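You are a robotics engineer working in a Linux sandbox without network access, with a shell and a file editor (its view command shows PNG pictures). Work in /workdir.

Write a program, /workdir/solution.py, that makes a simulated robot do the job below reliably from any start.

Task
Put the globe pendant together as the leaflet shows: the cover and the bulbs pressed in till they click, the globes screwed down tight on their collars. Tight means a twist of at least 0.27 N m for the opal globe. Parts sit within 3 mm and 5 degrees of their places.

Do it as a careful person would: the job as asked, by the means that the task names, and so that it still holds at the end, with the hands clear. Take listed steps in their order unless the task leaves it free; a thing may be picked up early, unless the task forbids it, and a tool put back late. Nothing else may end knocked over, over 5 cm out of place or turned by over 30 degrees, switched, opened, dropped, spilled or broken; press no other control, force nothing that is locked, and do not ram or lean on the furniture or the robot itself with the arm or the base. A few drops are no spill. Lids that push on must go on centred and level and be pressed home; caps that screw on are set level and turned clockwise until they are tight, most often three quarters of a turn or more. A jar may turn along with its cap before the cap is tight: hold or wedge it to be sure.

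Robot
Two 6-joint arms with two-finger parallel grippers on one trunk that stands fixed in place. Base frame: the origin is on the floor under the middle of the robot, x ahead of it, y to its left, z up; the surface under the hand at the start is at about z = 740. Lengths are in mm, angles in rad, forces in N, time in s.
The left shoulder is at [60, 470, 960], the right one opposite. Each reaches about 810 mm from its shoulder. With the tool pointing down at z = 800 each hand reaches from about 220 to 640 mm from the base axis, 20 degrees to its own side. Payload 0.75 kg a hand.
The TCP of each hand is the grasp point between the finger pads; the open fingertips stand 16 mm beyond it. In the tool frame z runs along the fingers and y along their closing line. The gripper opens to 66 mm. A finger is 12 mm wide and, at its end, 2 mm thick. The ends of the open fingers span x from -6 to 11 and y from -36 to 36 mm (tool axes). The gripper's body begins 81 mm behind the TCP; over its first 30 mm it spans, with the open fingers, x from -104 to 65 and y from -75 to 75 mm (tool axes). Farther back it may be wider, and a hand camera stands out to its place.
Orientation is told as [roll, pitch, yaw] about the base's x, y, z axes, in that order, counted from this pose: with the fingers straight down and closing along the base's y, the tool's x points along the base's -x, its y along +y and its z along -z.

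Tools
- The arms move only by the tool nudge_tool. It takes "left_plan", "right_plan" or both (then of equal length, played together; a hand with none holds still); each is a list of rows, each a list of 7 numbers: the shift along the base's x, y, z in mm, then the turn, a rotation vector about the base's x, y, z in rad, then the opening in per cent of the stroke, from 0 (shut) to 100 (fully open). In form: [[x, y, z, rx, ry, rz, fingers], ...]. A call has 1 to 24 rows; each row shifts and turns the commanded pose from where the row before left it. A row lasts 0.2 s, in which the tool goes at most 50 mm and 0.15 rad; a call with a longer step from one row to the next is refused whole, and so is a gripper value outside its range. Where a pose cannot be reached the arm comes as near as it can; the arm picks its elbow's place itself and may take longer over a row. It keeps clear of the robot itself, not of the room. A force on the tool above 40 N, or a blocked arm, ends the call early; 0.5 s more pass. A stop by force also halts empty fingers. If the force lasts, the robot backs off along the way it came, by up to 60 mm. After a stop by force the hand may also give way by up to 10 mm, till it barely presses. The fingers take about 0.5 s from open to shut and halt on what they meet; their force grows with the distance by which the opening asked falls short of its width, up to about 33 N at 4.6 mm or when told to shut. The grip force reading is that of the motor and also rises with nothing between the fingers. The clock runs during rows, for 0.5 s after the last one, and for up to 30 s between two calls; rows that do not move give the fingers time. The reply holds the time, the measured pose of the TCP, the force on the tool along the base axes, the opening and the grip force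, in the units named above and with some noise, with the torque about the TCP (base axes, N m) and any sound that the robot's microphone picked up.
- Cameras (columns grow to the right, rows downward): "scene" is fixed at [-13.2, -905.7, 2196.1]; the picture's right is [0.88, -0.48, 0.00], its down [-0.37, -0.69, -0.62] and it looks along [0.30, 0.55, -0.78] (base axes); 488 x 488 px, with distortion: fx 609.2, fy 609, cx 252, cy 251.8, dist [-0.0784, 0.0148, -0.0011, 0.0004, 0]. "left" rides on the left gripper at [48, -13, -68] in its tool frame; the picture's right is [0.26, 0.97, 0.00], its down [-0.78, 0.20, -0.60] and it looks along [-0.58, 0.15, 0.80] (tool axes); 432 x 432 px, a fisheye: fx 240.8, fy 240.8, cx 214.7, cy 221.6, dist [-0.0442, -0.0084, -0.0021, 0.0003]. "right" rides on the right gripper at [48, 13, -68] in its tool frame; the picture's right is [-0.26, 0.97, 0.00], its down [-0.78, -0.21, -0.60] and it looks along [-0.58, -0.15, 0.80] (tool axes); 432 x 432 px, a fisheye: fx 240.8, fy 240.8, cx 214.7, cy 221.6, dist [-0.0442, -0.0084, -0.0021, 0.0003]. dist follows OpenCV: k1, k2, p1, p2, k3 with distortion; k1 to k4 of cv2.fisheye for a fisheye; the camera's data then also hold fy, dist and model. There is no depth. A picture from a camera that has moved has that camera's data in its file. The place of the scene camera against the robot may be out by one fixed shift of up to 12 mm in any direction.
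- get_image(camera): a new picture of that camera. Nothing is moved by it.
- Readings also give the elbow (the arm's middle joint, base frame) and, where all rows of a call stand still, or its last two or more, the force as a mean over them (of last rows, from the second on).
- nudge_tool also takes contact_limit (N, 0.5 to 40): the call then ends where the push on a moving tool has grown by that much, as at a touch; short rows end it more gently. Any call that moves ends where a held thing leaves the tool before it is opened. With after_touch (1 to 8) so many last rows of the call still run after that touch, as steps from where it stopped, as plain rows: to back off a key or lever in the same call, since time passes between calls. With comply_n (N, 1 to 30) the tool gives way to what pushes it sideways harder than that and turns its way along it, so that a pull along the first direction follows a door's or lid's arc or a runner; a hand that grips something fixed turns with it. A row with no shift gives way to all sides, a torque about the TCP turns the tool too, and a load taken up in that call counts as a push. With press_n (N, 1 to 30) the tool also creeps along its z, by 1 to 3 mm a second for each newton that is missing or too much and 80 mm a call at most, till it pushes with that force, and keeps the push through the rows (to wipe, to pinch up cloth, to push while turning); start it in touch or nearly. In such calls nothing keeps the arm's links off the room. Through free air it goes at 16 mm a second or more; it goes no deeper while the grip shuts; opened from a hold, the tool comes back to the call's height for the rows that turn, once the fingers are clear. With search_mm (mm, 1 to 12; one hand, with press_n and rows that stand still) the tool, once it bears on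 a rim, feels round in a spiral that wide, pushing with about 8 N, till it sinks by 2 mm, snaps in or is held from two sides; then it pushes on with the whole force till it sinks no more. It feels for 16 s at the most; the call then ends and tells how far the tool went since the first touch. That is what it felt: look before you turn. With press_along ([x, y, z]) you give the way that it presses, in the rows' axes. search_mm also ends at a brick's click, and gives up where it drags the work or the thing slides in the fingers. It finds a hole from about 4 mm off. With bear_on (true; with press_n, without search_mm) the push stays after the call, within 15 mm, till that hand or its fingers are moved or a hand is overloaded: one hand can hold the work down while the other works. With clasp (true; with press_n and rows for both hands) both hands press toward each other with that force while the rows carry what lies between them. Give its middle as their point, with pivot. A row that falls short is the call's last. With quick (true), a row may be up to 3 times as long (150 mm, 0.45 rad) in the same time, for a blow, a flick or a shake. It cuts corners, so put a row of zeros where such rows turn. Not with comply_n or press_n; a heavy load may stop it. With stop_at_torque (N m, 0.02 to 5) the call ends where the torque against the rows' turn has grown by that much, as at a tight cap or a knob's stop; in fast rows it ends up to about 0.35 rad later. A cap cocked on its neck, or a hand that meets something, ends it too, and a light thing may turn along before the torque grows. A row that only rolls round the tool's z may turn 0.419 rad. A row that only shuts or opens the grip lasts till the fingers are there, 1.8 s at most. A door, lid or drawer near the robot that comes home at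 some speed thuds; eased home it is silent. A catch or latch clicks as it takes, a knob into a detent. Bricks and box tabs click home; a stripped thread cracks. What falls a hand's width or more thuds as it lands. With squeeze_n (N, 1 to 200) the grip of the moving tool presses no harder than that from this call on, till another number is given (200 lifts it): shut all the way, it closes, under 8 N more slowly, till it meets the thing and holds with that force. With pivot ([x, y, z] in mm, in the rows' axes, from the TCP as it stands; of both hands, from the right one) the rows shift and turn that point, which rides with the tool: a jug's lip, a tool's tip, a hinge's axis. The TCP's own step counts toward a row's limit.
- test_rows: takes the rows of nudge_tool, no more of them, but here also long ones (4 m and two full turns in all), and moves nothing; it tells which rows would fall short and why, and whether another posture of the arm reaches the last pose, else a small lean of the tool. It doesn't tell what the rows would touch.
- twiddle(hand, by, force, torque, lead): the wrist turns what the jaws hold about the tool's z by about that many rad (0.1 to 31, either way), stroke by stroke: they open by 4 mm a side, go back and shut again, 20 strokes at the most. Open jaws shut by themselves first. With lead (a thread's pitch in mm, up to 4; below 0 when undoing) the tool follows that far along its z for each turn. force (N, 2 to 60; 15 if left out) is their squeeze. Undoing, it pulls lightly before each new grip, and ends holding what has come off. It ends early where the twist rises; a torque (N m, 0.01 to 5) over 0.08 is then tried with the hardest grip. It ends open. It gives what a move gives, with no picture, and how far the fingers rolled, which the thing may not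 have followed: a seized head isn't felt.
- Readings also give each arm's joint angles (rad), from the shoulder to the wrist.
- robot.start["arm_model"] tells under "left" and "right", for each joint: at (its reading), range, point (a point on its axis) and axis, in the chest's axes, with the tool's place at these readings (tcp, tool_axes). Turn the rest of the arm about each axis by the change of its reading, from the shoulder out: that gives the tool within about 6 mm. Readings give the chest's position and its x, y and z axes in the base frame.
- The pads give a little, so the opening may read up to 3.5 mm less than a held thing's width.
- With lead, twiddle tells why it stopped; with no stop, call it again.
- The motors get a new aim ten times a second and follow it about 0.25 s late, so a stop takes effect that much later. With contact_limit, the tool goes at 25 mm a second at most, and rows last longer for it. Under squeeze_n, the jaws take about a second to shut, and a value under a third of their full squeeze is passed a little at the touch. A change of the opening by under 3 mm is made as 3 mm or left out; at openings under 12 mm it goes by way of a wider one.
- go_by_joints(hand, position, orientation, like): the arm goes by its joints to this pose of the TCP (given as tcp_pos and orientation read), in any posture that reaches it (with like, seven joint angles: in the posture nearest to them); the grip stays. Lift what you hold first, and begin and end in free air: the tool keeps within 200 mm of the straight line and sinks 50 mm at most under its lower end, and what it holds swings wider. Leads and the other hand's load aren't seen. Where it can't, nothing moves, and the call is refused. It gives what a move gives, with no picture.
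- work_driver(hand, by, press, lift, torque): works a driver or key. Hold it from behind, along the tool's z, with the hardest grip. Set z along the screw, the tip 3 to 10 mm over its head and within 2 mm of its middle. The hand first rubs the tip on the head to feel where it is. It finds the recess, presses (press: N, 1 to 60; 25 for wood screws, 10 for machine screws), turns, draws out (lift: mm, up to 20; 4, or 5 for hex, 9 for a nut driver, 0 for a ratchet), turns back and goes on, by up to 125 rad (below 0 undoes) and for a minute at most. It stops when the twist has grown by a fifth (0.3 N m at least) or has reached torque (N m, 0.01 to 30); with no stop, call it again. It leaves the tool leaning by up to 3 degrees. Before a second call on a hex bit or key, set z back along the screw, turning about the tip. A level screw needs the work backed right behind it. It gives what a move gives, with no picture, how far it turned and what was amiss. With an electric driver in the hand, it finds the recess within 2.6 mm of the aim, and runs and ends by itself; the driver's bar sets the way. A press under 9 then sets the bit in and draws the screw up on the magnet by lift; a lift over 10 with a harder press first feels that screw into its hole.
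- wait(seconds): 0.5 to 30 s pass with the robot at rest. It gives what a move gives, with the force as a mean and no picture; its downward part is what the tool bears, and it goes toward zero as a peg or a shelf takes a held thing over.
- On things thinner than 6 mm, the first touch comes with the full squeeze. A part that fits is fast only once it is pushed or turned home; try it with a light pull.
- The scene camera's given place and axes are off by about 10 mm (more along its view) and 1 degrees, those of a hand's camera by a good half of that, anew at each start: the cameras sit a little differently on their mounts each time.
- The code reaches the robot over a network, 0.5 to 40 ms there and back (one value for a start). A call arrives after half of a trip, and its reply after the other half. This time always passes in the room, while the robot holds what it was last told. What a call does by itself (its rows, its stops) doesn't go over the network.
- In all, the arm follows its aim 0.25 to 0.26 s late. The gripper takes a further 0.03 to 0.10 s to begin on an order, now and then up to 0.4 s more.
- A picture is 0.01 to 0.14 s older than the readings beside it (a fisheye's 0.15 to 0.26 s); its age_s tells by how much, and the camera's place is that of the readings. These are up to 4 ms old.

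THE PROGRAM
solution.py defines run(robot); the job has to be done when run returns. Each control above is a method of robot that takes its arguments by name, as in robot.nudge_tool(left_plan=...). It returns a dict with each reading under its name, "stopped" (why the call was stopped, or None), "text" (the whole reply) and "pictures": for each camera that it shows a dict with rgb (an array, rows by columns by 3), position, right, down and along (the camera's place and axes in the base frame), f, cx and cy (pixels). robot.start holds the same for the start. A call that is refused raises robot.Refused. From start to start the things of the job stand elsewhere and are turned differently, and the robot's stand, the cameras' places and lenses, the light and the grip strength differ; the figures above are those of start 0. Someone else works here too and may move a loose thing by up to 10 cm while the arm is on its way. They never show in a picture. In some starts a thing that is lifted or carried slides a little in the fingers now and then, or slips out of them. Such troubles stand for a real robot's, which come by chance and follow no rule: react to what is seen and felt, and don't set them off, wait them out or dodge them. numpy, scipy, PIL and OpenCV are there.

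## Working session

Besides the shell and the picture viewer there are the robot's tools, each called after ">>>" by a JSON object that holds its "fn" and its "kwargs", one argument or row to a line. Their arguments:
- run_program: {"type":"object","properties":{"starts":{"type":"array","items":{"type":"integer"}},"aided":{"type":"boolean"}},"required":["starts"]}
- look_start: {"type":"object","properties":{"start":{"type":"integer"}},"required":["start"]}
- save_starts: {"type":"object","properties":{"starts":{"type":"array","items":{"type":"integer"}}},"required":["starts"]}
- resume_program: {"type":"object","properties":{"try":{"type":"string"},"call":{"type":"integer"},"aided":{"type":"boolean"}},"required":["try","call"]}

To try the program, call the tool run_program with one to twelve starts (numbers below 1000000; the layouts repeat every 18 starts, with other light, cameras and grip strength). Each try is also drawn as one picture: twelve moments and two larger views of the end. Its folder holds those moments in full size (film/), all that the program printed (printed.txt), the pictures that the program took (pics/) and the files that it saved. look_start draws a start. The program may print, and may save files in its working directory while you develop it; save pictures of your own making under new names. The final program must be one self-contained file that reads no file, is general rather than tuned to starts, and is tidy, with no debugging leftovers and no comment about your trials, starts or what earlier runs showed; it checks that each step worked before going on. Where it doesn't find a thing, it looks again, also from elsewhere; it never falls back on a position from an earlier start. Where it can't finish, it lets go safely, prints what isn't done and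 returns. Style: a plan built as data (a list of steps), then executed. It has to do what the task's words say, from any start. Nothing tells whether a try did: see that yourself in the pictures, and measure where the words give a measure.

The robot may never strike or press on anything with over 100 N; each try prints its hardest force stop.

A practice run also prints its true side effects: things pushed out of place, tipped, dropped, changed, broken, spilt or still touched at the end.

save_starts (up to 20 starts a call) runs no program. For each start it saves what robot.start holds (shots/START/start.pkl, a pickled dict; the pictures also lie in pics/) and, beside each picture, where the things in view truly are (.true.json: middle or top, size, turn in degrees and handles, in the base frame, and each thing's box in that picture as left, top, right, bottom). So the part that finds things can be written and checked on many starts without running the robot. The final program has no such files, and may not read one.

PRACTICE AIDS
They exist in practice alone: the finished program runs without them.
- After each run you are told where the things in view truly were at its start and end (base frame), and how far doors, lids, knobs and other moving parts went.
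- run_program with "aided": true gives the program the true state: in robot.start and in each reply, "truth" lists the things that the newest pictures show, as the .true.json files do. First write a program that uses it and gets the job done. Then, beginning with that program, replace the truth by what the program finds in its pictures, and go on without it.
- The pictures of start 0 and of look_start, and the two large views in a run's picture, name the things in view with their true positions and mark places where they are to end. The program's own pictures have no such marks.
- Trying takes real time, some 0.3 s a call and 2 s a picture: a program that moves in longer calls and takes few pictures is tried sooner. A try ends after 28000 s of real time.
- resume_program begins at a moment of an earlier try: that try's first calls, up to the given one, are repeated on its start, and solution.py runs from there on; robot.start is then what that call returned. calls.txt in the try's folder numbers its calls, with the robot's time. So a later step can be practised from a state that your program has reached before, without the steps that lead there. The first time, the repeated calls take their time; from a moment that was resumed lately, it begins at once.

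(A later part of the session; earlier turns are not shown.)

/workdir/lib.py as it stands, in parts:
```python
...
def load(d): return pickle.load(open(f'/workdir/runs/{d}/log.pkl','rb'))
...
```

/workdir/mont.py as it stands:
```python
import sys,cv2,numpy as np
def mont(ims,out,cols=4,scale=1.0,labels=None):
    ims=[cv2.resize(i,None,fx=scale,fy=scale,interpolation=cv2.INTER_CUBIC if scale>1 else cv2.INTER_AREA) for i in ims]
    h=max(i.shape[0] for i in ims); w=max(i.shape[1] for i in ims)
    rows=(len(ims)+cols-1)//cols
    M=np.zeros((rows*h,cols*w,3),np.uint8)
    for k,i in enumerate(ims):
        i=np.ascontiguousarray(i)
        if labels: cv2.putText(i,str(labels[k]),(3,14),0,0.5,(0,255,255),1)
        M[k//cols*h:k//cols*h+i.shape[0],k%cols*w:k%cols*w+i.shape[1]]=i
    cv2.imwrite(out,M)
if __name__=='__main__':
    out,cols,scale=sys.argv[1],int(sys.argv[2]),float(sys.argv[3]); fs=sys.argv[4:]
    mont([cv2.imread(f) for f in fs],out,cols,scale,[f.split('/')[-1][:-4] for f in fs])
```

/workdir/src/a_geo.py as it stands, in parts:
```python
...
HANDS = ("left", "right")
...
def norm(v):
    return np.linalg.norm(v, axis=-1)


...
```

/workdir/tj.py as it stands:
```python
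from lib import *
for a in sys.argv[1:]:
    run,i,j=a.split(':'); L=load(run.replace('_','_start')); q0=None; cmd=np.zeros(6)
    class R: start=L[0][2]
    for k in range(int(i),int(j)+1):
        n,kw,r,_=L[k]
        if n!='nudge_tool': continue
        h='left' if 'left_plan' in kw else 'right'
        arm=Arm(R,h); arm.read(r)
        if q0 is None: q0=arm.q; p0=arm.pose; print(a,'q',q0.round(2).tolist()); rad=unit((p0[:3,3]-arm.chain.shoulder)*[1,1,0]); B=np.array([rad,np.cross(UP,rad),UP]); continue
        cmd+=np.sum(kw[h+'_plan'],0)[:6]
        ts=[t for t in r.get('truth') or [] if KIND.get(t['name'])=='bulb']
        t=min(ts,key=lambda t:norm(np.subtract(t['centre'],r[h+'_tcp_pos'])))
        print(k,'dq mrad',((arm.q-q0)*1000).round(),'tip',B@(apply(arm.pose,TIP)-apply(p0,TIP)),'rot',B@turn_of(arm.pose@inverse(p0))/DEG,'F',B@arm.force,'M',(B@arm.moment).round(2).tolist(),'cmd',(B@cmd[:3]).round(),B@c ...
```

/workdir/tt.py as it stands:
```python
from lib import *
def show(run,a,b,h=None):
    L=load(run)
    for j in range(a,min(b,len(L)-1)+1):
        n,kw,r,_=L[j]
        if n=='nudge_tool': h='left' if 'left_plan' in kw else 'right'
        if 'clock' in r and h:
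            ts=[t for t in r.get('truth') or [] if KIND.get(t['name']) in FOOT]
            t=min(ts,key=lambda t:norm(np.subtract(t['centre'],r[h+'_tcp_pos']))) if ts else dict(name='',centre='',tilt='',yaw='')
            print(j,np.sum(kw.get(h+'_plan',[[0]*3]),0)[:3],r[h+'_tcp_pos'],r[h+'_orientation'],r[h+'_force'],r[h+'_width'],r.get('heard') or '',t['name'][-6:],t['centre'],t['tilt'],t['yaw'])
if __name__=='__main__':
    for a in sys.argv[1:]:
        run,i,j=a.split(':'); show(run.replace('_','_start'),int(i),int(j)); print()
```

```bash
cd /workdir && python3 tj.py 019_12:580:596 019_2:374:388; python3 - <<'EOF'
from lib import *
L=load('019_start12')
for k in (582,593,594,595): print(k,{a:np.round(b,2).tolist() for a,b in L[k][1].items()}, L[k][2]['stopped'])
print(L[582][2]['text'][-700:])
EOF
```

```text
019_12:580:596 q [0.56, 0.61, 1.35, 0.07, 0.79, -0.05]
581 dq mrad [-0.  0.  3.  0. -7.  0.] tip [ 0.2 -0.2 -0.9] rot [-0.  -0.2 -0.1] F [ 1.9 -1.   9.3] M [-0.02, 0.32, 0.01] cmd [-0.  2. -4.] [0. 0. 0.] t 3 
582 dq mrad [  2.  -5.  45.  -1. -66.   3.] tip [-0.8  0.5 -7.8] rot [-0.1 -1.5 -0.2] F [-0.2  0.   4.6] M [0.02, 0.02, -0.07] cmd [-0.  2. -4.] [0. 0. 0.] t 3 
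583 dq mrad [  3.  -5.  43.  -3. -63.   2.] tip [-1.   0.6 -7.6] rot [-0.2 -1.4 -0.1] F [-5.2  1.2  0.2] M [0.08, -0.06, -0.01] cmd [ 2.  2. -0.] [-0.  -0.7 -0. ] t 3 
584 dq mrad [  3.  -6.  46.  -3. -67.   6.] tip [-1.   0.7 -7.8] rot [-0.1 -1.5 -0.3] F [ 3.6 -1.4  5.7] M [0.05, 0.21, -0.04] cmd [-2.  1. -8.] [-0.   0.6 -0.1] t 3 
585 dq mrad [  2.  -6.  46.   0. -64.  -3.] tip [-1.3  0.7 -7.8] rot [-0.2 -1.4  0. ] F [0.8 0.2 7.3] M [-0.08, -0.26, -0.05] cmd [ -7.  -0. -15.] [-0.   1.9 -0.1] t 3 
586 dq mrad [  2.  -5.  46.   0. -63.  -1.] tip [-1.5  0.3 -8.1] rot [-0.1 -1.3 -0.1] F [1.6 0.1 9.7] M [-0.03, -0.32, -0.01] cmd [-11.  -1. -22.] [-0.   3.1 -0.2] t 3 
587 dq mrad [  1.  -6.  48.   1. -64.  -2.] tip [-1.8 -0.  -8.2] rot [-0.1 -1.3 -0.1] F [ 3.7 -0.9 13.6] M [0.08, -0.32, -0.02] cmd [-14.   0. -29.] [-0.   4.2 -0.1] t 3 
588 dq mrad [  2.  -5.  46.  -3. -58.   7.] tip [-2.7  0.2 -8.8] rot [-0.1 -1.  -0.4] F [ 3.1 -1.3 16.5] M [0.02, -0.34, -0.05] cmd [-17.   3. -35.] [0.  5.1 0.2] t 2 
589 dq mrad [  1.  -6.  47.   1. -58.  -2.] tip [-2.8  0.3 -8.7] rot [-0.1 -1.  -0. ] F [-2.4 -1.5 15.7] M [-0.1, -0.33, 0.02] cmd [-16.   5. -35.] [0.1 4.7 0.4] t 2 
590 dq mrad [  2.  -6.  49.   0. -64.  -1.] tip [-2.3  0.5 -8.9] rot [-0.1 -1.2 -0.1] F [ 1.  -2.  19.7] M [-0.11, 0.27, 0.05] cmd [-13.   7. -34.] [0.1 4.1 0.5] t 2 
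591 dq mrad [  1.  -7.  51.   3. -69.  -6.] tip [-1.9  0.4 -8.7] rot [-0.1 -1.4  0.1] F [-2.2 -1.  19.3] M [-0.1, 0.28, 0.03] cmd [-14.   7. -37.] [0.1 4.2 0.5] t 2 
592 dq mrad [  1.  -5.  49.   4. -67.  -4.] tip [-1.6  0.4 -8.8] rot [-0.  -1.4 -0.1] F [-3.5 -0.2 21.5] M [-0.1, 0.04, 0.01] cmd [-17.   7. -43.] [0.1 5.2 0.5] t 2 
593 dq mrad [  1.  -4.  49.   3. -67.  -6.] tip [-1.8  0.4 -9.5] rot [-0.1 -1.3  0.1] F [ -8.2   0.6 -10.9] M [-0.08, -0.03, -0.02] cmd [ 7.  2. 11.] [ 0.1 -2.6  0.1] t 1 snap
594 dq mrad [ 11.  -4. -10. -10.  16.   2.] tip [0.2 5.2 4.5] rot [-0.5  0.1  0.8] F [ -1.5   1.5 -16.2] M [-0.3, -0.14, 0.03] cmd [10.  3. 40.] [-0.2 -1.9  0.1] t 2 
595 dq mrad [ 11.  -5.  19. -15.  75.  11.] tip [-20.3   4.7  -9.1] rot [-0.4  5.1  0.6] F [-3.3 -1.  -1.2] M [-0.11, 0.29, -0.05] cmd [-27.  -6.  96.] [ 0.  -0.7 -0.9] t 1 
596 dq mrad [-228. -246.  400. -169.  233. 1418.] tip [-172.1 -117.    -8.1] rot [ 10.9  16.6 -88.6] F [15.   2.7 -2.3] M [0.13, -0.35, 0.13] cmd [-194. -148.   89.] [  7.8  16.  -92.7] t 0 
019_2:374:388 q [0.75, 0.66, 1.29, -0.33, 0.75, 0.83]
375 dq mrad [ 2.  0.  4. -9. -6.  6.] tip [ 0.2  0.1 -0.8] rot [-0.2 -0.2  0.1] F [1.  0.4 9. ] M [-0.03, 0.41, -0.08] cmd [-0.  2. -4.] [0. 0. 0.] t 1 
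376 dq mrad [  6.  -6.  52. -54. -70.  48.] tip [-0.6  0.2 -7.4] rot [-0.9 -1.9  0.5] F [-4.7 -1.   1.4] M [0.12, -0.07, 0.02] cmd [-0.  2. -4.] [0. 0. 0.] t 1 
377 dq mrad [  4.  -6.  51. -47. -71.  39.] tip [-0.5  0.2 -7.3] rot [-0.8 -1.8  0.7] F [-4.7  0.3  0.5] M [-0.12, 0.21, -0.08] cmd [2. 3. 0.] [ 0.  -0.7  0.1] t 1 
378 dq mrad [  4.  -6.  51. -47. -71.  39.] tip [-0.4  0.1 -7.4] rot [-0.8 -1.8  0.7] F [3.1 0.8 4.2] M [-0.03, 0.27, -0.11] cmd [-3.  2. -8.] [-0.   0.7 -0.1] t 1 
379 dq mrad [  6.  -6.  52. -56. -68.  49.] tip [-1.1  0.1 -7.6] rot [-1.  -1.7  0.5] F [-1.7  0.2  7. ] M [-0.08, -0.24, 0.12] cmd [ -7.   3. -17.] [-0.1  2.1 -0.2] t 1 
380 dq mrad [  6.  -7.  54. -53. -69.  49.] tip [-1.3  0.1 -7.6] rot [-0.9 -1.8  0.4] F [ 3.7  0.1 10.5] M [0.03, -0.22, 0.05] cmd [-11.   3. -25.] [-0.1  3.2 -0.3] t 1 
381 dq mrad [  6.  -8.  55. -55. -69.  47.] tip [-1.4  0.2 -7.6] rot [-1.  -1.7  0.6] F [ 5.2  0.1 13.2] M [-0.13, -0.07, 0.03] cmd [-15.   4. -32.] [-0.1  4.3 -0.5] t 1 
382 dq mrad [  6.  -7.  53. -54. -66.  48.] tip [-1.6  0.2 -7.6] rot [-1.  -1.6  0.4] F [ 8.3  0.1 17. ] M [-0.01, -0.32, 0.01] cmd [-18.   3. -39.] [-0.1  5.3 -0.6] t 1 
383 dq mrad [  7.  -7.  53. -56. -65.  52.] tip [-1.7  0.2 -7.7] rot [-1.  -1.6  0.3] F [ 9.6 -0.  17.9] M [0.03, -0.32, -0.02] cmd [-22.   3. -46.] [-0.1  6.2 -0.8] t 1 
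384 dq mrad [  6.  -7.  53. -53. -64.  49.] tip [-1.9  0.2 -7.9] rot [-0.9 -1.5  0.3] F [11.7 -0.1 22.2] M [-0.02, -0.24, -0.06] cmd [-24.   3. -52.] [-0.   7.  -0.9] t 1 
385 dq mrad [  3.  -6.  53. -49. -71.  42.] tip [-1.1 -0.6 -8.2] rot [-0.8 -1.7  0.5] F [-6.2  0.3 -8.9] M [-0.12, 0.19, 0.01] cmd [ 7.  3. 13.] [ 0.1 -2.4  0.2] t 1 snap
386 dq mrad [ 12.  -8. -24.  15.  39. -28.] tip [ 0.1  7.6 10. ] rot [-0.2  0.6  1.2] F [ -5.7   1.1 -15.5] M [-0.36, -0.12, 0.08] cmd [ 9.  4. 42.] [ 1.1 -0.8 -0.6] t 2 
387 dq mrad [ 25.  -4.   4.  32. 101.   0.] tip [-20.7  13.2  -7.6] rot [ 0.6  5.6 -0.9] F [-5.8 -0.2 -3.6] M [0.14, 0.24, -0.04] cmd [-24.  15.  93.] [ 1.5  0.3 -1.6] t 0 
388 dq mrad [  -46.    46.  -103.   375.   584. -1904.] tip [-96.9  20.9 -19.1] rot [-7.8 31.8 93.9] F [3.5 1.2 2.6] M [0.15, 0.07, 0.01] cmd [-104.   35.   65.] [ 0.1 36.9 91.3] t 0 
582 {'right_plan': [[0.0, 0.0, 0.0, 0.0, 0.0, 0.0, 0.0], [0.0, 0.0, 0.0, 0.0, 0.0, 0.0, 0.0]], 'press_n': 8, 'search_mm': 3, 'press_along': [0, 0, -1]} stopped in row 2 (right hand): it sank and bears again, or is held from two sides; the commanded pose is now the measured one
593 {'right_plan': [[7.54, 3.23, 16.04, 0.02, -0.03, -0.0, 0.0], [7.14, 2.92, 16.41, 0.02, -0.03, -0.0, 0.0], [6.73, 2.6, 16.77, 0.02, -0.03, -0.0, 0.0], [1.94, 0.72, 5.1, 0.01, -0.01, -0.0, 0.0]]} None
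594 {'right_plan': [[1.65, 2.51, 17.3, -0.0, -0.0, 0.0, 0.0], [0.18, 0.3, 9.16, -0.01, 0.01, -0.0, 0.0], [0.02, 0.05, 2.51, -0.0, 0.0, -0.0, 0.0]]} None
595 {'right_plan': [[-4.38, -7.19, 1.61, -0.01, 0.01, -0.01, 0.0], [-6.01, -5.86, 14.86, -0.0, 0.0, -0.0, 0.0], [-6.0, -5.85, 14.87, -0.0, 0.0, -0.0, 0.0], [-5.99, -5.84, 14.88, -0.0, 0.0, -0.0, 0.0], [-2.99, -2.92, 7.44, -0.0, 0.0, -0.0, 0.0], [-0.83, -0.8, 2.02, -0.0, 0.0, -0.0, 0.0]]} stopped in row 4 (right hand): the force on the tool passed its limit at 40 N (the readings are from after the stop); the commanded pose is now the measured one
1, 1265.1]
right_tcp_pos: [539.0, -154.8, 865.6]
right_orientation: [0.047, -0.417, 0.562]
right_force: [-0.2, -0.1, 4.6]
right_mean force: [2.06, 1.25, 8.59]
right_moment: [0.01, 0.03, -0.07]
right_width: 13.1
right_finger_force: 33.2
right_joint angles: [0.565, 0.606, 0.0, 1.393, 0.07, 0.728, -0.049]
right_elbow: [246.1, -352.2, 1172.9]
right joints allow a turn about the tool's z of: [2.967, -2.967]
the right tool went since the first touch: [-1.7, -0.2, -7.0]
chest position: [-0.2, -0.2, 960.1]
chest axes: [[1.0, 0.0, 0.0003], [0.0, 1.0, 0.0], [-0.0003, 0.0, 1.0]]
stopped in row 2 (right hand): it sank and bears again, or is held from two sides; the commanded pose is now the measured one
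```

```bash
cd /workdir && python3 - <<'EOF'
from lib import *
L=load('019_start0')
for k,e in enumerate(L):
    if 'refused' in e[2]:
        print(k); R=np.array(list(e[1].values())[0]); print(norm(R[:,:3]).round(),(norm(R[:,3:6])*100).round())
        for h in HANDS: print(L[k-1][2].get(h+'_joint angles'))
EOF
grep -v "^    " runs/019_start0/notes.txt | grep -v "lower\|   turn\|spot \|push\|held\|canopy \[" | cut -c1-150
```

```text
164
[ 9.  9.  9.  9.  9.  9.  9. 10. 10. 10. 11. 11. 10. 52. 38. 38. 38. 26. 11.  3.] [12. 12. 12. 12. 12. 12. 12. 12. 12. 12. 12. 12. 11.  9.  6.  6.  6.  4.  2.  0.]
[0.974, 0.592, 0.0, 1.058, -0.087, 1.244, -0.241]
[0.098, -0.279, 0.0, 2.185, 0.119, 1.312, 0.874]
1 STEP find the parts
64 bundle 44 1.21
64 bundle 46 1.24
64 bundle 75 1.31
64 bundle 75 1.28
64 SURVEY 
64 STEP bring the parts within reach
64 stranded [('collar', array([638.9,  99. , 744.5]), None)]
74    pull [-19.9  -1.1   0.9] [ 14.2 -10.4  -3.5] 9.50 TRUE [-4.3  0.8 63. ] y-91 t0
75    pull [-13.6  -1.6   0.7] [13.7 -8.9 -4.4] 9.50 TRUE [-8.3  0.8 63. ] y-90 t0
76    pull [-9.1 -1.4  1. ] [15.5 -9.1 -2.8] 9.70 TRUE [-12.3   0.8  63. ] y-89 t0
77    pull [-2.2 -0.6  0.9] [14.6 -7.5 -4.2] 9.70 TRUE [-17.3   0.8  63. ] y-88 t0
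78    pull [3.9 0.5 1.1] [15.8 -8.4 -3.4] 9.70 TRUE [-22.3  -0.2  63. ] y-87 t0
84 PULLED [516.    9.5 740. ] 93.32 TRUE [ 3.  -0.5 63. ] y-87 t0
84 stranded []
94    pull [-24.1   0.9  -0.2] [13.3  8.4 -3. ] 9.70 TRUE [ 0.  -3.6 63. ] y-88 t0
95    pull [-16.8   1.   -0.2] [11.4  2.7 -2.8] 9.60 TRUE [-6.  -3.6 63. ] y-89 t0
96    pull [-11.6   0.8  -0.2] [11.6  3.2 -1.8] 9.50 TRUE [-10.   -3.6  63. ] y-90 t0
97    pull [-2.1 -0.2 -0. ] [13.2  8.6 -0.8] 9.60 TRUE [-17.   -2.6  63. ] y-91 t0
98    pull [ 1.3 -0.3  0. ] [15.   8.1 -2.1] 9.70 TRUE [-20.   -2.6  63. ] y-92 t0
105 PULLED [491.6   9.8 740. ] 88.23 TRUE [ 3.4 -1.8 63. ] y-92 t0
105 stranded []
105 STEP press the cover on
105 PICK right cover [ 704.5 -174.3  750. ] cost 11.53 lean 45->45 open 43.00
120 gripped 34.60 [-0.8 -1.2  0. ] TRUE [ 2.9 -1.1  0.6] y0 t0
141 PARKED cover [252.1 -28.7 749. ] TRUE [ 3.9 -2.3  1. ] y109 t0
141 PICK left cover [252.1 -28.7 749. ] cost 7.63 lean 50->51 open 53.00
159 gripped 44.70 [-0.7  1.2  0.6] TRUE [ 4.9 -0.8  1.2] y110 t0
165 SETBACK nudge_tool was refused: row 14 steps farther than a row can; nothing moved
179 PARKED cover [280.7 269.6 748.6] TRUE [ 2.3 -0.6  1.4] y93 t0
244 SURVEY 
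244 STEP press the cover on
244 PICK left cover [279.6 270.6 750. ] cost 4.78 lean 50->50 open 62.00
264 gripped 44.70 [0.2 0.  1.8] TRUE [ 3.8 -0.1  2.6] y93 t0
288 HEARD snap
294 CHECK cover 0 [-0.  -0.4 -0.2] tilt 1.03 0.60 1.00 TRUE [ 4.7 -2.2 -0.4] y-92 t0
294 STEP set collar 1 on
294 PICK right collar [394.  -58.  744.5] cost 0.20 lean 15->15 open 58.00
304 SETBACK things round a collar have moved
371 SURVEY 
371 STEP set collar 1 on
371 PICK right collar [328.  -31.1 744.5] cost 0.36 lean 15->15 open 58.00
386 gripped 38.90 [-0.4 -1.   1.3] TRUE [ 3.2 -0.8  1.1] y44 t0
410 CHECK collar 0 [-0.1 -0.3 -0.8] tilt 0.45 0.80 1.00 TRUE [ 2.5 -1.8  0. ] y5 t0
410 STEP set collar 2 on
410 PICK left collar [301.8 156.  744.5] cost 0.71 lean 15->15 open 58.00
426 gripped 40.80 [ 0.3 -0.5  1.1] TRUE [3.2 0.7 1.5] y114 t0
449 CHECK collar 1 [ 0.2 -0.1  0.4] tilt 0.14 0.80 1.00 TRUE [ 4.1 -1.4  0. ] y54 t0
449 STEP set collar 3 on
449 PICK right collar [370.   60.8 744.5] cost 0.21 lean 15->15 open 58.00
469 gripped 39.50 [-1.  -1.6  2.4] TRUE [ 4.1 -2.   0.8] y-81 t1
494 CHECK collar 2 [ 0.  -0.6 -0.4] tilt 0.47 0.84 1.00 TRUE [ 3.1 -2.1 -0.1] y-101 t0
494 STEP set collar 4 on
494 PICK left collar [638.6  98.8 744.5] cost 2.24 lean 35->35 open 58.00
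511 gripped 39.00 [-0.2  0.  -0.1] TRUE [ 4.6 -2.2  1.4] y86 t0
537 CHECK collar 3 [0.1 0.1 0. ] tilt 0.36 0.70 1.00 TRUE [ 4.5 -1.6 -0. ] y37 t0
537 STEP press bulb 1 in
547 inspect bulb [ 442.6 -319.1  761. ] t2 y15 0.34031177 TRUE [ 2.4 -1.9  0. ] y23 t0
556 inspect bulb [ 442.4 -319.   761. ] t1 y20 0.30538875 TRUE [ 2.6 -2.   0. ] y23 t0
565 inspect bulb [ 442.7 -318.9  761. ] t1 y22 0.8271854 TRUE [ 2.3 -2.1  0. ] y23 t0
574 inspect bulb [ 442.6 -319.   761. ] t0 y22 1.8163767 TRUE [ 2.4 -2.   0. ] y23 t0
574 PICK right bulb [ 442.6 -319.   761. ] cost 1.25 lean 25->25 open 31.00
593 gripped 13.10 [2.5 0.4 1.3] TRUE [ 2.7 -3.1  0.3] y23 t0
619 HEARD snap
625 CHECK bulb 0 [-0.  -0.1  2.2] tilt 0.24 0.39 0.82 TRUE [ 2.7 -2.1  0.5] y-91 t0
625 STEP press bulb 2 in
633 inspect bulb [330.   38.5 747.7] t91 y140 0.5314531 TRUE [ 6.  -2.5 -0.7] y-40 t91
642 inspect bulb [332.1  38.2 745.7] t91 y141 0.67322874 TRUE [ 3.9 -2.2  1.3] y-40 t91
653 inspect bulb [332.   37.4 745.9] t91 y-34 0.17811179 TRUE [ 4.  -1.4  1.1] y-40 t91
662 inspect bulb [331.9  36.8 746. ] t91 y-39 0.49969172 TRUE [ 4.1 -0.8  1. ] y-40 t91
662 PICK left bulb [331.9  36.8 746. ] cost 3.69 lean -30->61 open 26.00
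678 gripped 13.00 [-0.7  1.6  0.5] TRUE [5.9 0.5 3.2] y-134 t91
705 HEARD snap
711 CHECK bulb 1 [-0.1 -0.   0.6] tilt 0.64 0.71 0.74 TRUE [ 3.7 -1.4  0.9] y92 t0
711 STEP press bulb 3 in
721 inspect bulb [ 484.1 -279.8  761. ] t3 y-9 0.9708689 TRUE [ 2.9 -2.2  0. ] y174 t0
730 inspect bulb [ 484.5 -279.9  761. ] t1 y-10 1.7283202 TRUE [ 2.5 -2.1  0. ] y174 t0
730 PICK right bulb [ 484.5 -279.9  761. ] cost 0.94 lean 30->30 open 31.00
747 gripped 13.10 [-1.1 -0.1  1.2] TRUE [ 3.6 -1.1  0.4] y174 t0
774 HEARD snap
780 CHECK bulb 2 [ 0.1 -0.2  1.4] tilt 0.21 0.47 0.80 TRUE [ 3.1 -1.5  0.7] y91 t0
780 STEP press bulb 4 in
788 inspect bulb [ 679.2 -117.7  761. ] t5 y23 0.169977 TRUE [ 2.8 -2.3  0. ] y102 t0
796 inspect bulb [ 679.3 -117.8  761. ] t0 y99 0.7927981 TRUE [ 2.7 -2.2  0. ] y102 t0
804 inspect bulb [ 679.1 -117.8  761. ] t0 y98 1.7528908 TRUE [ 2.9 -2.2  0. ] y102 t0
804 PICK right bulb [ 679.1 -117.8  761. ] cost 2.47 lean 40->40 open 31.00
823 gripped 13.10 [1.5 0.6 3.2] TRUE [ 3.4 -1.7  0.1] y102 t0
846 HEARD snap
852 CHECK bulb 3 [-0.1  0.2  1.2] tilt 0.54 0.39 0.74 TRUE [ 4.6 -0.8  0.2] y93 t0
852 STEP set globe 1 on
860 inspect globe [379.4 134.6 774. ] t4 y90 22.46 TRUE [ 3.6 -1.6  0. ] y-173 t0
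860 PICK right globe [379.4 134.6 774. ] cost 1.32 lean 35->35 open 66.00
878 gripped 56.00 [0.5 2.9 3.5] TRUE [ 4.6 -2.5  0.2] y-174 t0
910 CHECK globe 0 [ 0.3 -0.1  3.7] tilt 0.21 1.00 1.00 TRUE [ 3.3 -1.8  3.6] y137 t0
910 STEP screw globe 1 tight
910 STROKES right 0.00 280.00
1019 CHECK globe 0 [ 0.  -0.2 -0.5] tilt 0.15 1.00 1.00 TRUE [ 3.4 -2.5  0.5] y124 t0
1019 STEP set globe 2 on
1028 inspect globe [562.9 625.6 764. ] t64 y89 0.02 TRUE [5.1 1.4 3. ] y-7 t78
1037 inspect globe [562.8 626.5 763.9] t69 y91 4.45 TRUE [5.2 0.5 3.1] y-7 t78
1037 PICK left globe [562.8 626.5 763.9] cost 1.99 lean -30->39 open 66.00
1056 gripped 58.20 [0.1 0.2 1.6] TRUE [4.7 0.5 3.6] y-7 t79
1101 HEARD pop
1102 SETBACK the globe did not go in
1116 PARKED globe [322.4 206.3 773.4] TRUE [ 3.6 -0.3  0.6] y-97 t0
1178 SURVEY 
1178 STEP set globe 2 on
1185 inspect globe [683.1 413.7 774. ] t1 y90 10.11 TRUE [ 3.9 -1.7  0. ] y-137 t0
1185 PICK left globe [683.1 413.7 774. ] cost 1.19 lean 25->25 open 66.00
1204 gripped 55.90 [ 3.4 -0.3  4. ] TRUE [ 5.  -0.9  1. ] y-137 t0
1233 CHECK globe 1 [0.2 0.1 4. ] tilt 0.11 1.00 1.00 TRUE [ 3.7 -1.4  4.4] y-168 t0
1233 STEP screw globe 2 tight
1233 STROKES left 0.00 280.00
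1338 CHECK globe 1 [0.  0.  0.1] tilt 0.13 1.00 1.00 TRUE [ 4.1 -2.2  0.7] y-180 t0
1338 STEP set globe 3 on
1345 inspect globe [322.1 207.5 774. ] t0 y90 17.46 TRUE [ 3.9 -1.5  0. ] y-97 t0
1345 PICK left globe [322.1 207.5 774. ] cost 1.05 lean 40->40 open 66.00
1363 gripped 56.90 [-0.1 -0.6  0.8] TRUE [3.7 0.7 1. ] y-97 t0
1397 CHECK globe 2 [0.3 0.  4.3] tilt 0.07 0.93 1.00 TRUE [ 3.7 -2.1  4.4] y113 t0
1397 STEP screw globe 3 tight
1397 STROKES right 35.00 160.00
1511 CHECK globe 2 [-0.1  0.1  4.8] tilt 0.67 0.18 1.00 TRUE [3.7 3.4 0.6] y98 t0
1511 CHECK globe 2 [ 1.2  5.  -0. ] tilt 0.74 1.00 1.00 TRUE [3.7 3.4 0.6] y98 t0
1518 CHECK globe 2 [0.2 0.6 0. ] tilt 0.29 0.80 1.00 TRUE [2.7 0.3 0.8] y98 t0
1518 STEP set globe 4 on
1527 inspect globe [270.3 396.3 767.6] t63 y-179 6.85 TRUE [ 1.7 -0.3  2.4] y23 t61
1527 PICK left globe [270.3 396.3 767.6] cost 1.00 lean -25->38 open 66.00
1548 gripped 57.10 [-1.3  0.3  1.1] TRUE [ 0.4 -0.8  2.7] y23 t62
1580 CHECK globe 3 [-0.  -0.5  3.6] tilt 0.05 0.98 1.00 TRUE [ 3.3 -1.8  4. ] y-8 t0
1580 STEP screw globe 4 tight
1580 STROKES left 25.00 168.00
1694 CHECK globe 3 [-0.1  0.   2.8] tilt 0.15 0.10 1.00 TRUE [ 4.  10.3  0. ] y-35 t0
1694 CHECK globe 3 [ 0.9 11.7 -0.7] tilt 0.32 0.98 1.00 TRUE [ 4.  10.3  0. ] y-35 t0
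1701 CHECK globe 3 [-0.2  0.1  1.2] tilt 0.25 0.24 1.00 TRUE [ 2.7  0.9 -0.2] y-35 t0
1701 CHECK globe 3 [-0.6  2.5  0.1] tilt 15.56 0.76 1.00 TRUE [ 2.7  0.9 -0.2] y-35 t0
1701 SETBACK the globe does not sit right
1765 SETBACK the canopy was not found
1827 SETBACK the canopy was not found
```

```bash
cd /workdir && awk '$1>=1056 && $1<=1102' runs/019_start0/notes.txt | cut -c1-190; python3 tt.py 019_0:1096:1102 | cut -c1-200
```

```text
1056 gripped 58.20 [0.1 0.2 1.6] TRUE [4.7 0.5 3.6] y-7 t79
1060 held [0.2 0.  0. ] [ 0. -0. -0.] 0.67 55 55 w 58.20 
1063 held [-0.1 -0.  -0. ] [ 0.  0. -0.] 0.50 41 42 w 58.20 
1063 canopy [ 0.6 -0.8  0. ] [-0.2 -0.   0.2] 0.47 0.09
1066 held [-0. -0. -0.] [ 0.  0. -0.] 0.50 41 53 w 58.20 
1066 canopy [ 0.2 -0.1 -0.2] [-0.2 -0.1  0.1] 0.54 0.08
1068    lower [ -3.1   5.1 -53.4] [ 0.6 -1.8  2.3] 4.0
1069    lower [ -1.5   1.2 -46.8] [ 1.6 -1.7  1.9] 4.0
1070    lower [ -1.    0.4 -44.2] [ 1.  -2.4  2.2] 4.0
1071    lower [ -0.9   0.3 -43.8] [ 1.8 -2.7  2. ] 0.7
1072    lower [ -1.3   0.9 -43.8] [ 3.  -2.3  4.8] 4.0
1073    lower [ -1.6   1.2 -43.6] [ 3.3 -4.8  7.3] 0.5
1079 held [ 0. -0. -0.] [ 0.  0. -0.] 0.50 41 41 w 58.20 
1079 canopy [ 0.1 -0.   0.2] [-0.2 -0.1  0.1] 0.51 0.08
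1081    lower [ -3.5   5.3 -54. ] [ 0.3 -1.8  2.8] 4.0
1082    lower [ -0.9   2.4 -48. ] [ 2.2 -3.6  0.9] 4.0
1083    lower [ -0.7   0.8 -44.4] [ 1.2 -2.7  1.7] 4.0
1084    lower [ -0.6   0.6 -44. ] [ 1.1 -2.5  1.5] 0.8
1085    lower [ -0.8   0.8 -42.8] [ 0.9 -0.9  2.4] 4.0
1086    lower [ -1.3   1.  -42.6] [ 3.2 -4.8  4.4] 0.3
1087    lower [ -1.4   1.  -42.5] [ 5.  -6.6  6.1] 0.3
1093 held [ 0.  0. -0.] [ 0.  0. -0.] 0.51 42 41 w 58.20 
1093 canopy [ 0.  -0.2 -0.1] [-0.3 -0.1  0. ] 0.52 0.08
1095    lower [ -0.1   1.4 -50.5] [ 2.2 -1.5  2.4] 4.0
1096    lower [ -0.    1.7 -47.3] [ 1.1 -1.7  3.2] 4.0
1097    lower [ -1.4   0.7 -43.1] [ 0.  -2.4  2.7] 4.0
1098    lower [ -1.5   0.7 -43. ] [ 2.5 -2.5  4.5] 0.3
1099    lower [ -1.6   0.9 -42.9] [ 5.5 -6.   6. ] 0.3
1100    lower [ -1.5   0.8 -42.9] [ 6.6 -6.7  6.3] 0.3
1101 HEARD pop
1101    SEARCH [ -5.4   4.6 -10.1] ['the left tool went since the first touch: [4.1, -3.3, -33.0]', 'stopped in row 2 (left hand): it sank and bears again, or is held from two sides; the com
1102 SETBACK the globe did not go in
1096 [-0.  1. -4.] [496.9, 151.3, 907.0] [0.066, -0.667, -0.021] [0.0, -2.4, 2.7] 58.2   globe [499.0, 155.0, 899.0] 13 153.0
1097 [-2.2 -0.8 -0.3] [496.9, 151.3, 906.9] [0.066, -0.67, -0.019] [2.5, -2.5, 4.5] 58.2   globe [499.0, 155.0, 899.0] 13 153.0
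1098 [-0.9  0.4 -0.3] [496.7, 151.1, 906.7] [0.068, -0.676, -0.023] [5.5, -6.0, 6.0] 58.2   globe [499.0, 155.0, 899.0] 13 153.0
1099 [-1.   0.5 -0.3] [496.5, 151.2, 906.7] [0.067, -0.677, -0.019] [6.6, -6.7, 6.3] 58.2   globe [499.0, 155.0, 899.0] 13 153.0
1100 [0. 0. 0.] [500.1, 147.9, 873.8] [0.051, -0.675, -0.028] [-0.9, 2.1, 0.5] 58.2 pop  globe [503.0, 152.0, 866.0] 12 152.0
1101 [ 4.4 -4.  13.6] [500.9, 147.5, 875.0] [0.051, -0.681, -0.03] [0.4, 0.3, -4.6] 58.2   globe [503.0, 151.0, 867.0] 12 152.0
1102 [-5.2 -1.4 50.3] [497.8, 144.9, 921.8] [0.063, -0.672, -0.026] [1.2, -0.4, -5.6] 58.2   globe [500.0, 149.0, 914.0] 13 153.0
```

```bash
cd /workdir && cat > tn.sh <<'EOF'
#!/bin/bash
# tn.sh 019_1 from to
f=runs/${1/_/_start}/notes.txt
grep -v "^    " $f | awk -v a=${2:-0} -v b=${3:-99999} '$1>=a && $1<=b' | grep -v "lower\|   turn\|spot \|push\| held\|canopy \[\|bundle\|  pull" | sed 's/array//g; s/  */ /g' | cut -c1-${W:-150}
EOF
chmod +x tn.sh; ./tn.sh 019_1 0 1700 | grep -v "inspect\|gripped" | cut -c1-130
```

```text
1 STEP find the parts
64 SURVEY 
64 STEP bring the parts within reach
64 stranded [('globe', ([666.6, 38.3, 774. ]), None), ('collar', ([683.7, 131.8, 744.5]), 4.6)]
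64 PICK left cover [444.7 25.5 750. ] cost 1.53 lean 5->5 open 62.00
101 PARKED cover [289.6 -19.4 749.9] TRUE [ 3.4 -1.6 0.1] y-96 t0
101 stranded [('globe', ([666.6, 38.3, 774. ]), None), ('collar', ([683.7, 131.8, 744.5]), 4.6)]
120 PULLED [541.9 4.8 740. ] 96.11 TRUE [ 4.1 -2.8 63. ] y-84 t0
120 stranded [('globe', ([666.6, 38.3, 774. ]), 3.7)]
142 PULLED [517.3 4.8 740. ] 90.80 TRUE [ 5.7 -2.8 63. ] y-90 t0
142 stranded [('globe', ([666.6, 38.3, 774. ]), 4.2)]
150 stranded [('globe', ([666.7, 37.3, 774. ]), 4.3)]
150 PICK left globe [666.7 37.3 774. ] cost 9.59 lean 55->55 open 66.00
186 PARKED globe [382.2 -1. 775.1] TRUE [ 3.8 -1. -1.1] y170 t0
186 stranded []
186 STEP press the cover on
186 PICK left cover [289.6 -19.4 749.9] cost 1.62 lean -0->-0 open 52.00
222 PARKED cover [270.2 -19.5 750. ] TRUE [ 3.8 -0.5 0. ] y-85 t0
222 PICK left cover [270.2 -19.5 750. ] cost 1.56 lean 5->5 open 52.00
254 PARKED cover [270.3 -20.1 749.8] TRUE [ 3.7 -0.9 0.2] y-85 t0
254 PICK left cover [270.3 -20.1 749.8] cost 1.56 lean 5->5 open 52.00
285 PARKED cover [270.1 -21.5 749.9] TRUE [ 3.9 -0.5 0.1] y-85 t0
285 PICK right collar [ 430.9 -171.1 744.5] cost 2.69 lean 5->5 open 58.00
316 PARKED collar [229.8 69.3 742.7] TRUE [ 3.2 -2.3 1.3] y150 t0
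316 PICK left globe [382.2 -1. 775.1] cost 2.16 lean 20->19 open 66.00
349 PARKED globe [361.7 -11.1 774.5] TRUE [ 3.3 -0.9 -0.5] y159 t0
368 PULLED [495.9 5.3 740. ] 95.69 TRUE [ 4.1 -2.3 63. ] y-84 t0
389 PULLED [472.9 5.2 740. ] 91.12 TRUE [ 4.1 -2.2 63. ] y-89 t0
412 PICK left bulb [384.4 -82.1 761. ] cost 3.28 lean 25->25 open 31.00
451 PARKED bulb [ 331. -111.9 761.2] TRUE [ 3. -0.1 -0.2] y96 t0
459 PICK left globe [340.3 89.6 767.1] cost 4.30 lean -10->52 open 66.00
495 PARKED globe [331.6 92.3 774.8] TRUE [ 4.4 -1.3 -0.8] y-26 t0
495 PICK left globe [361.7 -11.1 774.5] cost 2.11 lean 15->15 open 66.00
526 PARKED globe [351.9 -1.1 774.5] TRUE [ 3.1 -1.9 -0.5] y149 t0
526 PICK left globe [351.9 -1.1 774.5] cost 2.10 lean 15->14 open 66.00
556 PARKED globe [349.3 1.3 774.4] TRUE [ 3.7 -1.3 -0.4] y148 t0
556 PICK left globe [349.3 1.3 774.4] cost 2.10 lean 15->15 open 66.00
588 PARKED globe [349.8 -0.5 774.5] TRUE [ 3.2 -1.5 -0.5] y148 t0
588 PICK left globe [349.8 -0.5 774.5] cost 2.09 lean 15->15 open 66.00
619 PARKED globe [351.2 0.2 774.5] TRUE [ 3.8 -1.2 -0.5] y148 t0
619 PICK left globe [351.2 0.2 774.5] cost 2.09 lean 15->15 open 66.00
651 PARKED globe [350.8 0.5 774.5] TRUE [ 3.2 -1.5 -0.5] y148 t0
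651 SETBACK no cover could be brought to its place
713 SURVEY 
713 STEP press the cover on
713 PICK left cover [270.2 -20.1 750. ] cost 1.91 lean 5->5 open 47.00
747 PARKED cover [251.7 -29.9 749.8] TRUE [ 3.3 -0.1 0.2] y-84 t0
754 PICK left globe [350.5 0.9 774. ] cost 1.56 lean 15->15 open 66.00
787 PARKED globe [340.4 -9.3 774.5] TRUE [ 3.6 -0.7 -0.5] y147 t0
787 PICK left globe [340.4 -9.3 774.5] cost 1.58 lean 15->15 open 66.00
821 PARKED globe [341.9 -9.3 774.5] TRUE [ 3.1 -1.7 -0.5] y147 t0
821 PICK left globe [341.9 -9.3 774.5] cost 1.54 lean 15->15 open 66.00
852 PARKED globe [340.5 -10.9 774.6] TRUE [ 3.5 -1.1 -0.6] y148 t0
852 PICK left cover [251.7 -29.9 749.8] cost 2.05 lean 10->10 open 52.00
882 PARKED cover [241. -39. 749.9] TRUE [4. 0. 0.1] y-85 t0
882 PICK left cover [241. -39. 749.9] cost 2.08 lean 10->11 open 52.00
915 PARKED cover [240.3 -38. 749.8] TRUE [3.7 0. 0.2] y-84 t0
915 PICK left cover [240.3 -38. 749.8] cost 2.05 lean 10->10 open 47.00
948 PARKED cover [240.7 -38.8 749.9] TRUE [ 3.3 -0.2 0.1] y-83 t0
948 PICK left collar [228.7 69.2 744.5] cost 2.55 lean -5->-5 open 58.00
980 PARKED collar [240.1 61.3 745. ] TRUE [ 3.9 -0.3 -1. ] y121 t0
997 PICK left bulb [ 331.5 -110.4 761. ] cost 3.20 lean 25->25 open 31.00
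1035 PARKED bulb [ 321.7 -111.7 761. ] TRUE [ 2.3 -0.3 0. ] y96 t0
1035 PICK left globe [340.5 -10.9 774.6] cost 1.25 lean 15->14 open 66.00
1069 PARKED globe [330.7 -11.1 774.8] TRUE [ 3.3 -0.9 -0.8] y148 t0
1069 SETBACK a part is out of reach
1133 SURVEY 
1133 STEP press the cover on
1133 PICK left cover [241. -37.6 750. ] cost 2.93 lean 15->15 open 47.00
1147 SETBACK the fingers did not get round the cover
1212 SURVEY 
1212 STEP press the cover on
1212 PICK left cover [240.8 -37. 750. ] cost 3.51 lean 5->5 open 47.00
1246 PARKED cover [259. -58.7 749.9] TRUE [ 4. -0.3 0.1] y-84 t0
1253 PICK left globe [331.1 -10.5 774. ] cost 2.18 lean 15->15 open 66.00
1286 PARKED globe [351.1 -31.6 774.6] TRUE [ 2.9 -1.4 -0.6] y148 t0
1310 PICK left bulb [ 321.5 -109.5 761. ] cost 3.98 lean 25->25 open 31.00
1346 SETBACK things round a bulb have moved
1409 SURVEY 
1409 STEP press the cover on
1409 PICK left cover [259.3 -56.9 750. ] cost 1.96 lean 10->10 open 52.00
1440 PARKED cover [240.9 -39.2 749.8] TRUE [3.1 0.2 0.2] y-83 t0
1447 PICK left globe [351.7 -30.8 774. ] cost 1.87 lean 20->20 open 66.00
1481 PARKED globe [331.1 -31.7 774.8] TRUE [ 3.9 -1.3 -0.8] y149 t0
1481 PICK left globe [331.1 -31.7 774.8] cost 1.93 lean 20->19 open 66.00
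1514 PARKED globe [330.9 -28.7 774.7] TRUE [ 3.1 -1.3 -0.7] y149 t0
1514 PICK left globe [330.9 -28.7 774.7] cost 1.90 lean 20->20 open 66.00
1545 PARKED globe [330.2 -30.2 774.7] TRUE [ 3.8 -0.8 -0.7] y149 t0
1545 PICK left cover [240.9 -39.2 749.8] cost 10.43 lean -0->0 open 47.00
1580 PARKED cover [289.7 190.6 749.4] TRUE [ 4.3 -0.6 0.6] y-84 t0
1580 PICK left cover [289.7 190.6 749.4] cost 4.81 lean 50->50 open 62.00
1617 HEARD snap
1623 CHECK cover 0 [-0.2 0.1 0.7] tilt 0.79 0.89 1.00 TRUE [ 1.9 -1.3 0.7] y91 t0
1623 STEP set collar 1 on
1623 PICK right collar [ 316.8 -207.1 744.5] cost 0.72 lean 15->15 open 58.00
1665 CHECK collar 0 [-0.2 0.3 -0.6] tilt 0.92 0.83 1.00 TRUE [ 3. -2.4 0.2] y177 t0
1665 STEP set collar 2 on
1665 PICK left collar [362.2 271.6 744.5] cost 0.74 lean 15->15 open 58.00
```

```bash
cd /workdir && cat tp.py par.sh; ./tn.sh 019_1 1990 2200 | grep -v "inspect"; awk '$1>=2170 && $1<=2200' runs/019_start1/notes.txt | grep "held\|canopy\|lower\|SEARCH"| cut -c1-150; ./tn.sh 019_5 660 710;  awk '$1>=700' runs/019_start5/notes.txt | grep "held\|canopy \["
```

```text
from lib import *
TT=pickle.load(open('truth.pkl','rb')); st=pickle.load(open('shots/0/start.pkl','rb'))
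def tw(s):
    W=World(); rng=np.random.default_rng(s)
    for t in TT[s%18]:
        k=KIND.get(t['name']); p=np.array(t['centre']); R=rot(2,t['yaw']*DEG)
        if not k: continue
        if k in('collar','globe'): R=np.eye(3)
        if t['tilt']>3: R=rot(2,rng.uniform(0,7))@rot(0,t['tilt']*DEG)@rot(2,rng.uniform(0,7))
        if k=='globe': p=p+2*R[:,2]
        if k=='collar': p[2]+=.5
        if k in FOOT: W.loose.append(Thing(k,frame(p,R)))
        elif k=='canopy': W.canopy=Thing(k,frame([*p[:2],740],rot(2,np.pi)@R))
        else: W.holders.append(Thing(k,frame([*p[:2],740],R)))
    g=table_grid(0); W.usable=np.minimum(g[...,0]-170,600-abs(g[...,1])); return W
def d(m): return f'{m.arm.hand[0]}{lean_of(m.pick.pose)/DEG:.0f}/{m.cost:.0f}'
class Sim(Job):
    o=''
    def inspect(s,p): p.inspected=True
    def pick(s,m): s.world.loose.remove(m.part)
    def put_down(s,m): s.world.loose.append(Thing(m.part.kind,m.goal,parkings=m.part.parkings+1)); s.o+=f' [{m.part.kind[:3]} {d(m)}]'
    def look_from(s,a,p):
        c=s.world.canopy; c.pose=shifted(c.pose,[-20,0,0]); s.o+=' PULL'; raise StopIteration
    def draw_canopy(s):
        try: Job.draw_canopy(s)
        except StopIteration: pass
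if __name__=='__main__':
 for s in map(int,sys.argv[1:]):
    J=Sim(Fake(st)); W=J.world=tw(s); t0=time.time(); J.o=f'{s}:'
    try:
        J.make_room()
        for k in FOOT:
            J.o+=f' |'
            for n in range(len(SEATS[k])):
                m=J.fetch(k,n); J.o+=' '+d(m); W.fitted.append((k,n))
                if k=='globe':
                    p=plan_strokes(J.arms,W,n); J.o+=f'({p[1]/DEG:.0f}:{(p[2]-p[3])/DEG:.0f})' if p else '(NONE)'
    except Setback as e: J.o+=' FAIL '+str(e)
    print(J.o,'t%.0f'%(time.time()-t0),flush=True)
export OMP_NUM_THREADS=1 OPENBLAS_NUM_THREADS=1
python3 $1 ${2:-0 1 2 3 4} > o1 2>&1 & python3 $1 ${3:-5 6 7 8} > o2 2>&1; wait; cat o1 o2
2000 HEARD snap
2006 SETBACK the canopy is no longer where it was
2072 SURVEY 
2072 STEP press bulb 2 in
2078 CHECK bulb 1 [-0. 0.1 0.2] tilt 0.53 0.73 0.61 TRUE [ 4.6 -2.1 2.2] y-90 t0
2078 STEP press bulb 3 in
2094 PICK right bulb [ 672.8 -128.8 761. ] cost 1.42 lean 35->35 open 31.00
2113 gripped 12.90 [2.5 1.3 2.9] TRUE [ 3.1 -3. 0.3] y104 t0
2137 HEARD snap
2143 CHECK bulb 2 [-0. 0.1 2.6] tilt 0.65 0.55 0.74 TRUE [ 3.8 -2.6 1.5] y93 t0
2143 STEP press bulb 4 in
2159 PICK right bulb [ 361.1 -114.9 744.7] cost 7.97 lean -15->76 open 22.00
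2175 gripped 12.90 [-0.4 -0.2 0.2] TRUE [ 1.6 -2.1 2.7] y94 t91
2197 SETBACK nudge_tool was refused: row 1 steps farther than a row can; nothing moved
2170    lower [  1.2   0.4 -16.1] [-1.4 -1.3  1.5] 4.0
2171    lower [  1.5   1.6 -11.2] [-4.  -3.5  2.6] 4.0
2172    lower [ 1.3  1.7 -6.4] [-7.1 -6.4  2.7] 4.0
2173    lower [ 0.6  1.2 -2.2] [-6.4 -6.3  3.5] 4.0
2174    lower [-0.3  0.4 -0.1] [-6.6 -5.9  3.2] 1.9
2179 held [ 0.5 -0.1 -0.2] [-0.5 -0.2 -0.6] 0.71 68 67 w 12.90 
2182 held [-0.8 -0.3  1. ] [ 2.6 -7.2 -1. ] 0.71 48 68 w 12.90 SLID
2182 canopy [-1.5 -0.3 -1.9] [-0.2 -0.2  0.2] 0.36 0.12
2185 held [-0.  0.  0.] [0. 0. 0.] 0.66 63 56 w 12.90 
2185 canopy [-0.8  0.4 -1.7] [-0.3 -0.2 -0.1] 0.37 0.11
2187    lower [ -0.2  -3.  -20.1] [0.  2.  1.4] 4.0
2188    lower [ -1.1  -0.9 -14.4] [1.7 4.9 1.4] 4.0
2189    lower [ -1.   -0.3 -13.1] [1.  2.4 1.4] 4.0
2190    lower [  0.5   0.4 -10. ] [0.8 3.9 1. ] 1.3
2191    lower [ 0.6  0.8 -9.4] [0.3 2.8 1.9] 4.0
2192    lower [ 0.1  0.4 -9.3] [-5.3 -9.7  6.2] 4.0
2193    SEARCH [ 6.   2.  -0.2] ['the right tool went since the first touch: [-6.5, -2.6, -9.4]', 'stopped in row 2 (right hand): it sank and bears ag
678 HEARD snap
684 CHECK bulb 1 [-0.1 0.1 0.8] tilt 0.42 0.50 0.78 TRUE [0.1 2.3 0.9] y-91 t0
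684 STEP press bulb 3 in
684 PICK right bulb [377.2 -23.8 746.4] cost 5.91 lean 10->101 open 26.00
701 gripped 12.90 [-0.4 0.6 1.3] TRUE [-0.9 1.3 2. ] y-100 t91
708 SETBACK the canopy is no longer where it was
708 SETBACK there is no place to set the bulb down
708 SETBACK there is no place to set the bulb down
708 SETBACK there is no place to set the bulb down
708 SETBACK there is no place to set the bulb down
    canopy [520.6 -51.9 740. ] t0 s1.00 
    canopy [520.4 -52.  740. ] t0 s1.00 
705 held [-0.3 -0.1 -0.5] [ 0.3 -0.6  1. ] 0.78 75 80 w 12.90 
708 held [-0.  0.  0.] [ 0.1 -0.   0.1] 0.54 52 62 w 12.90 
708 canopy [0.4 0.4 2. ] [-0.3  0.1  0.1] 0.10 0.08
```

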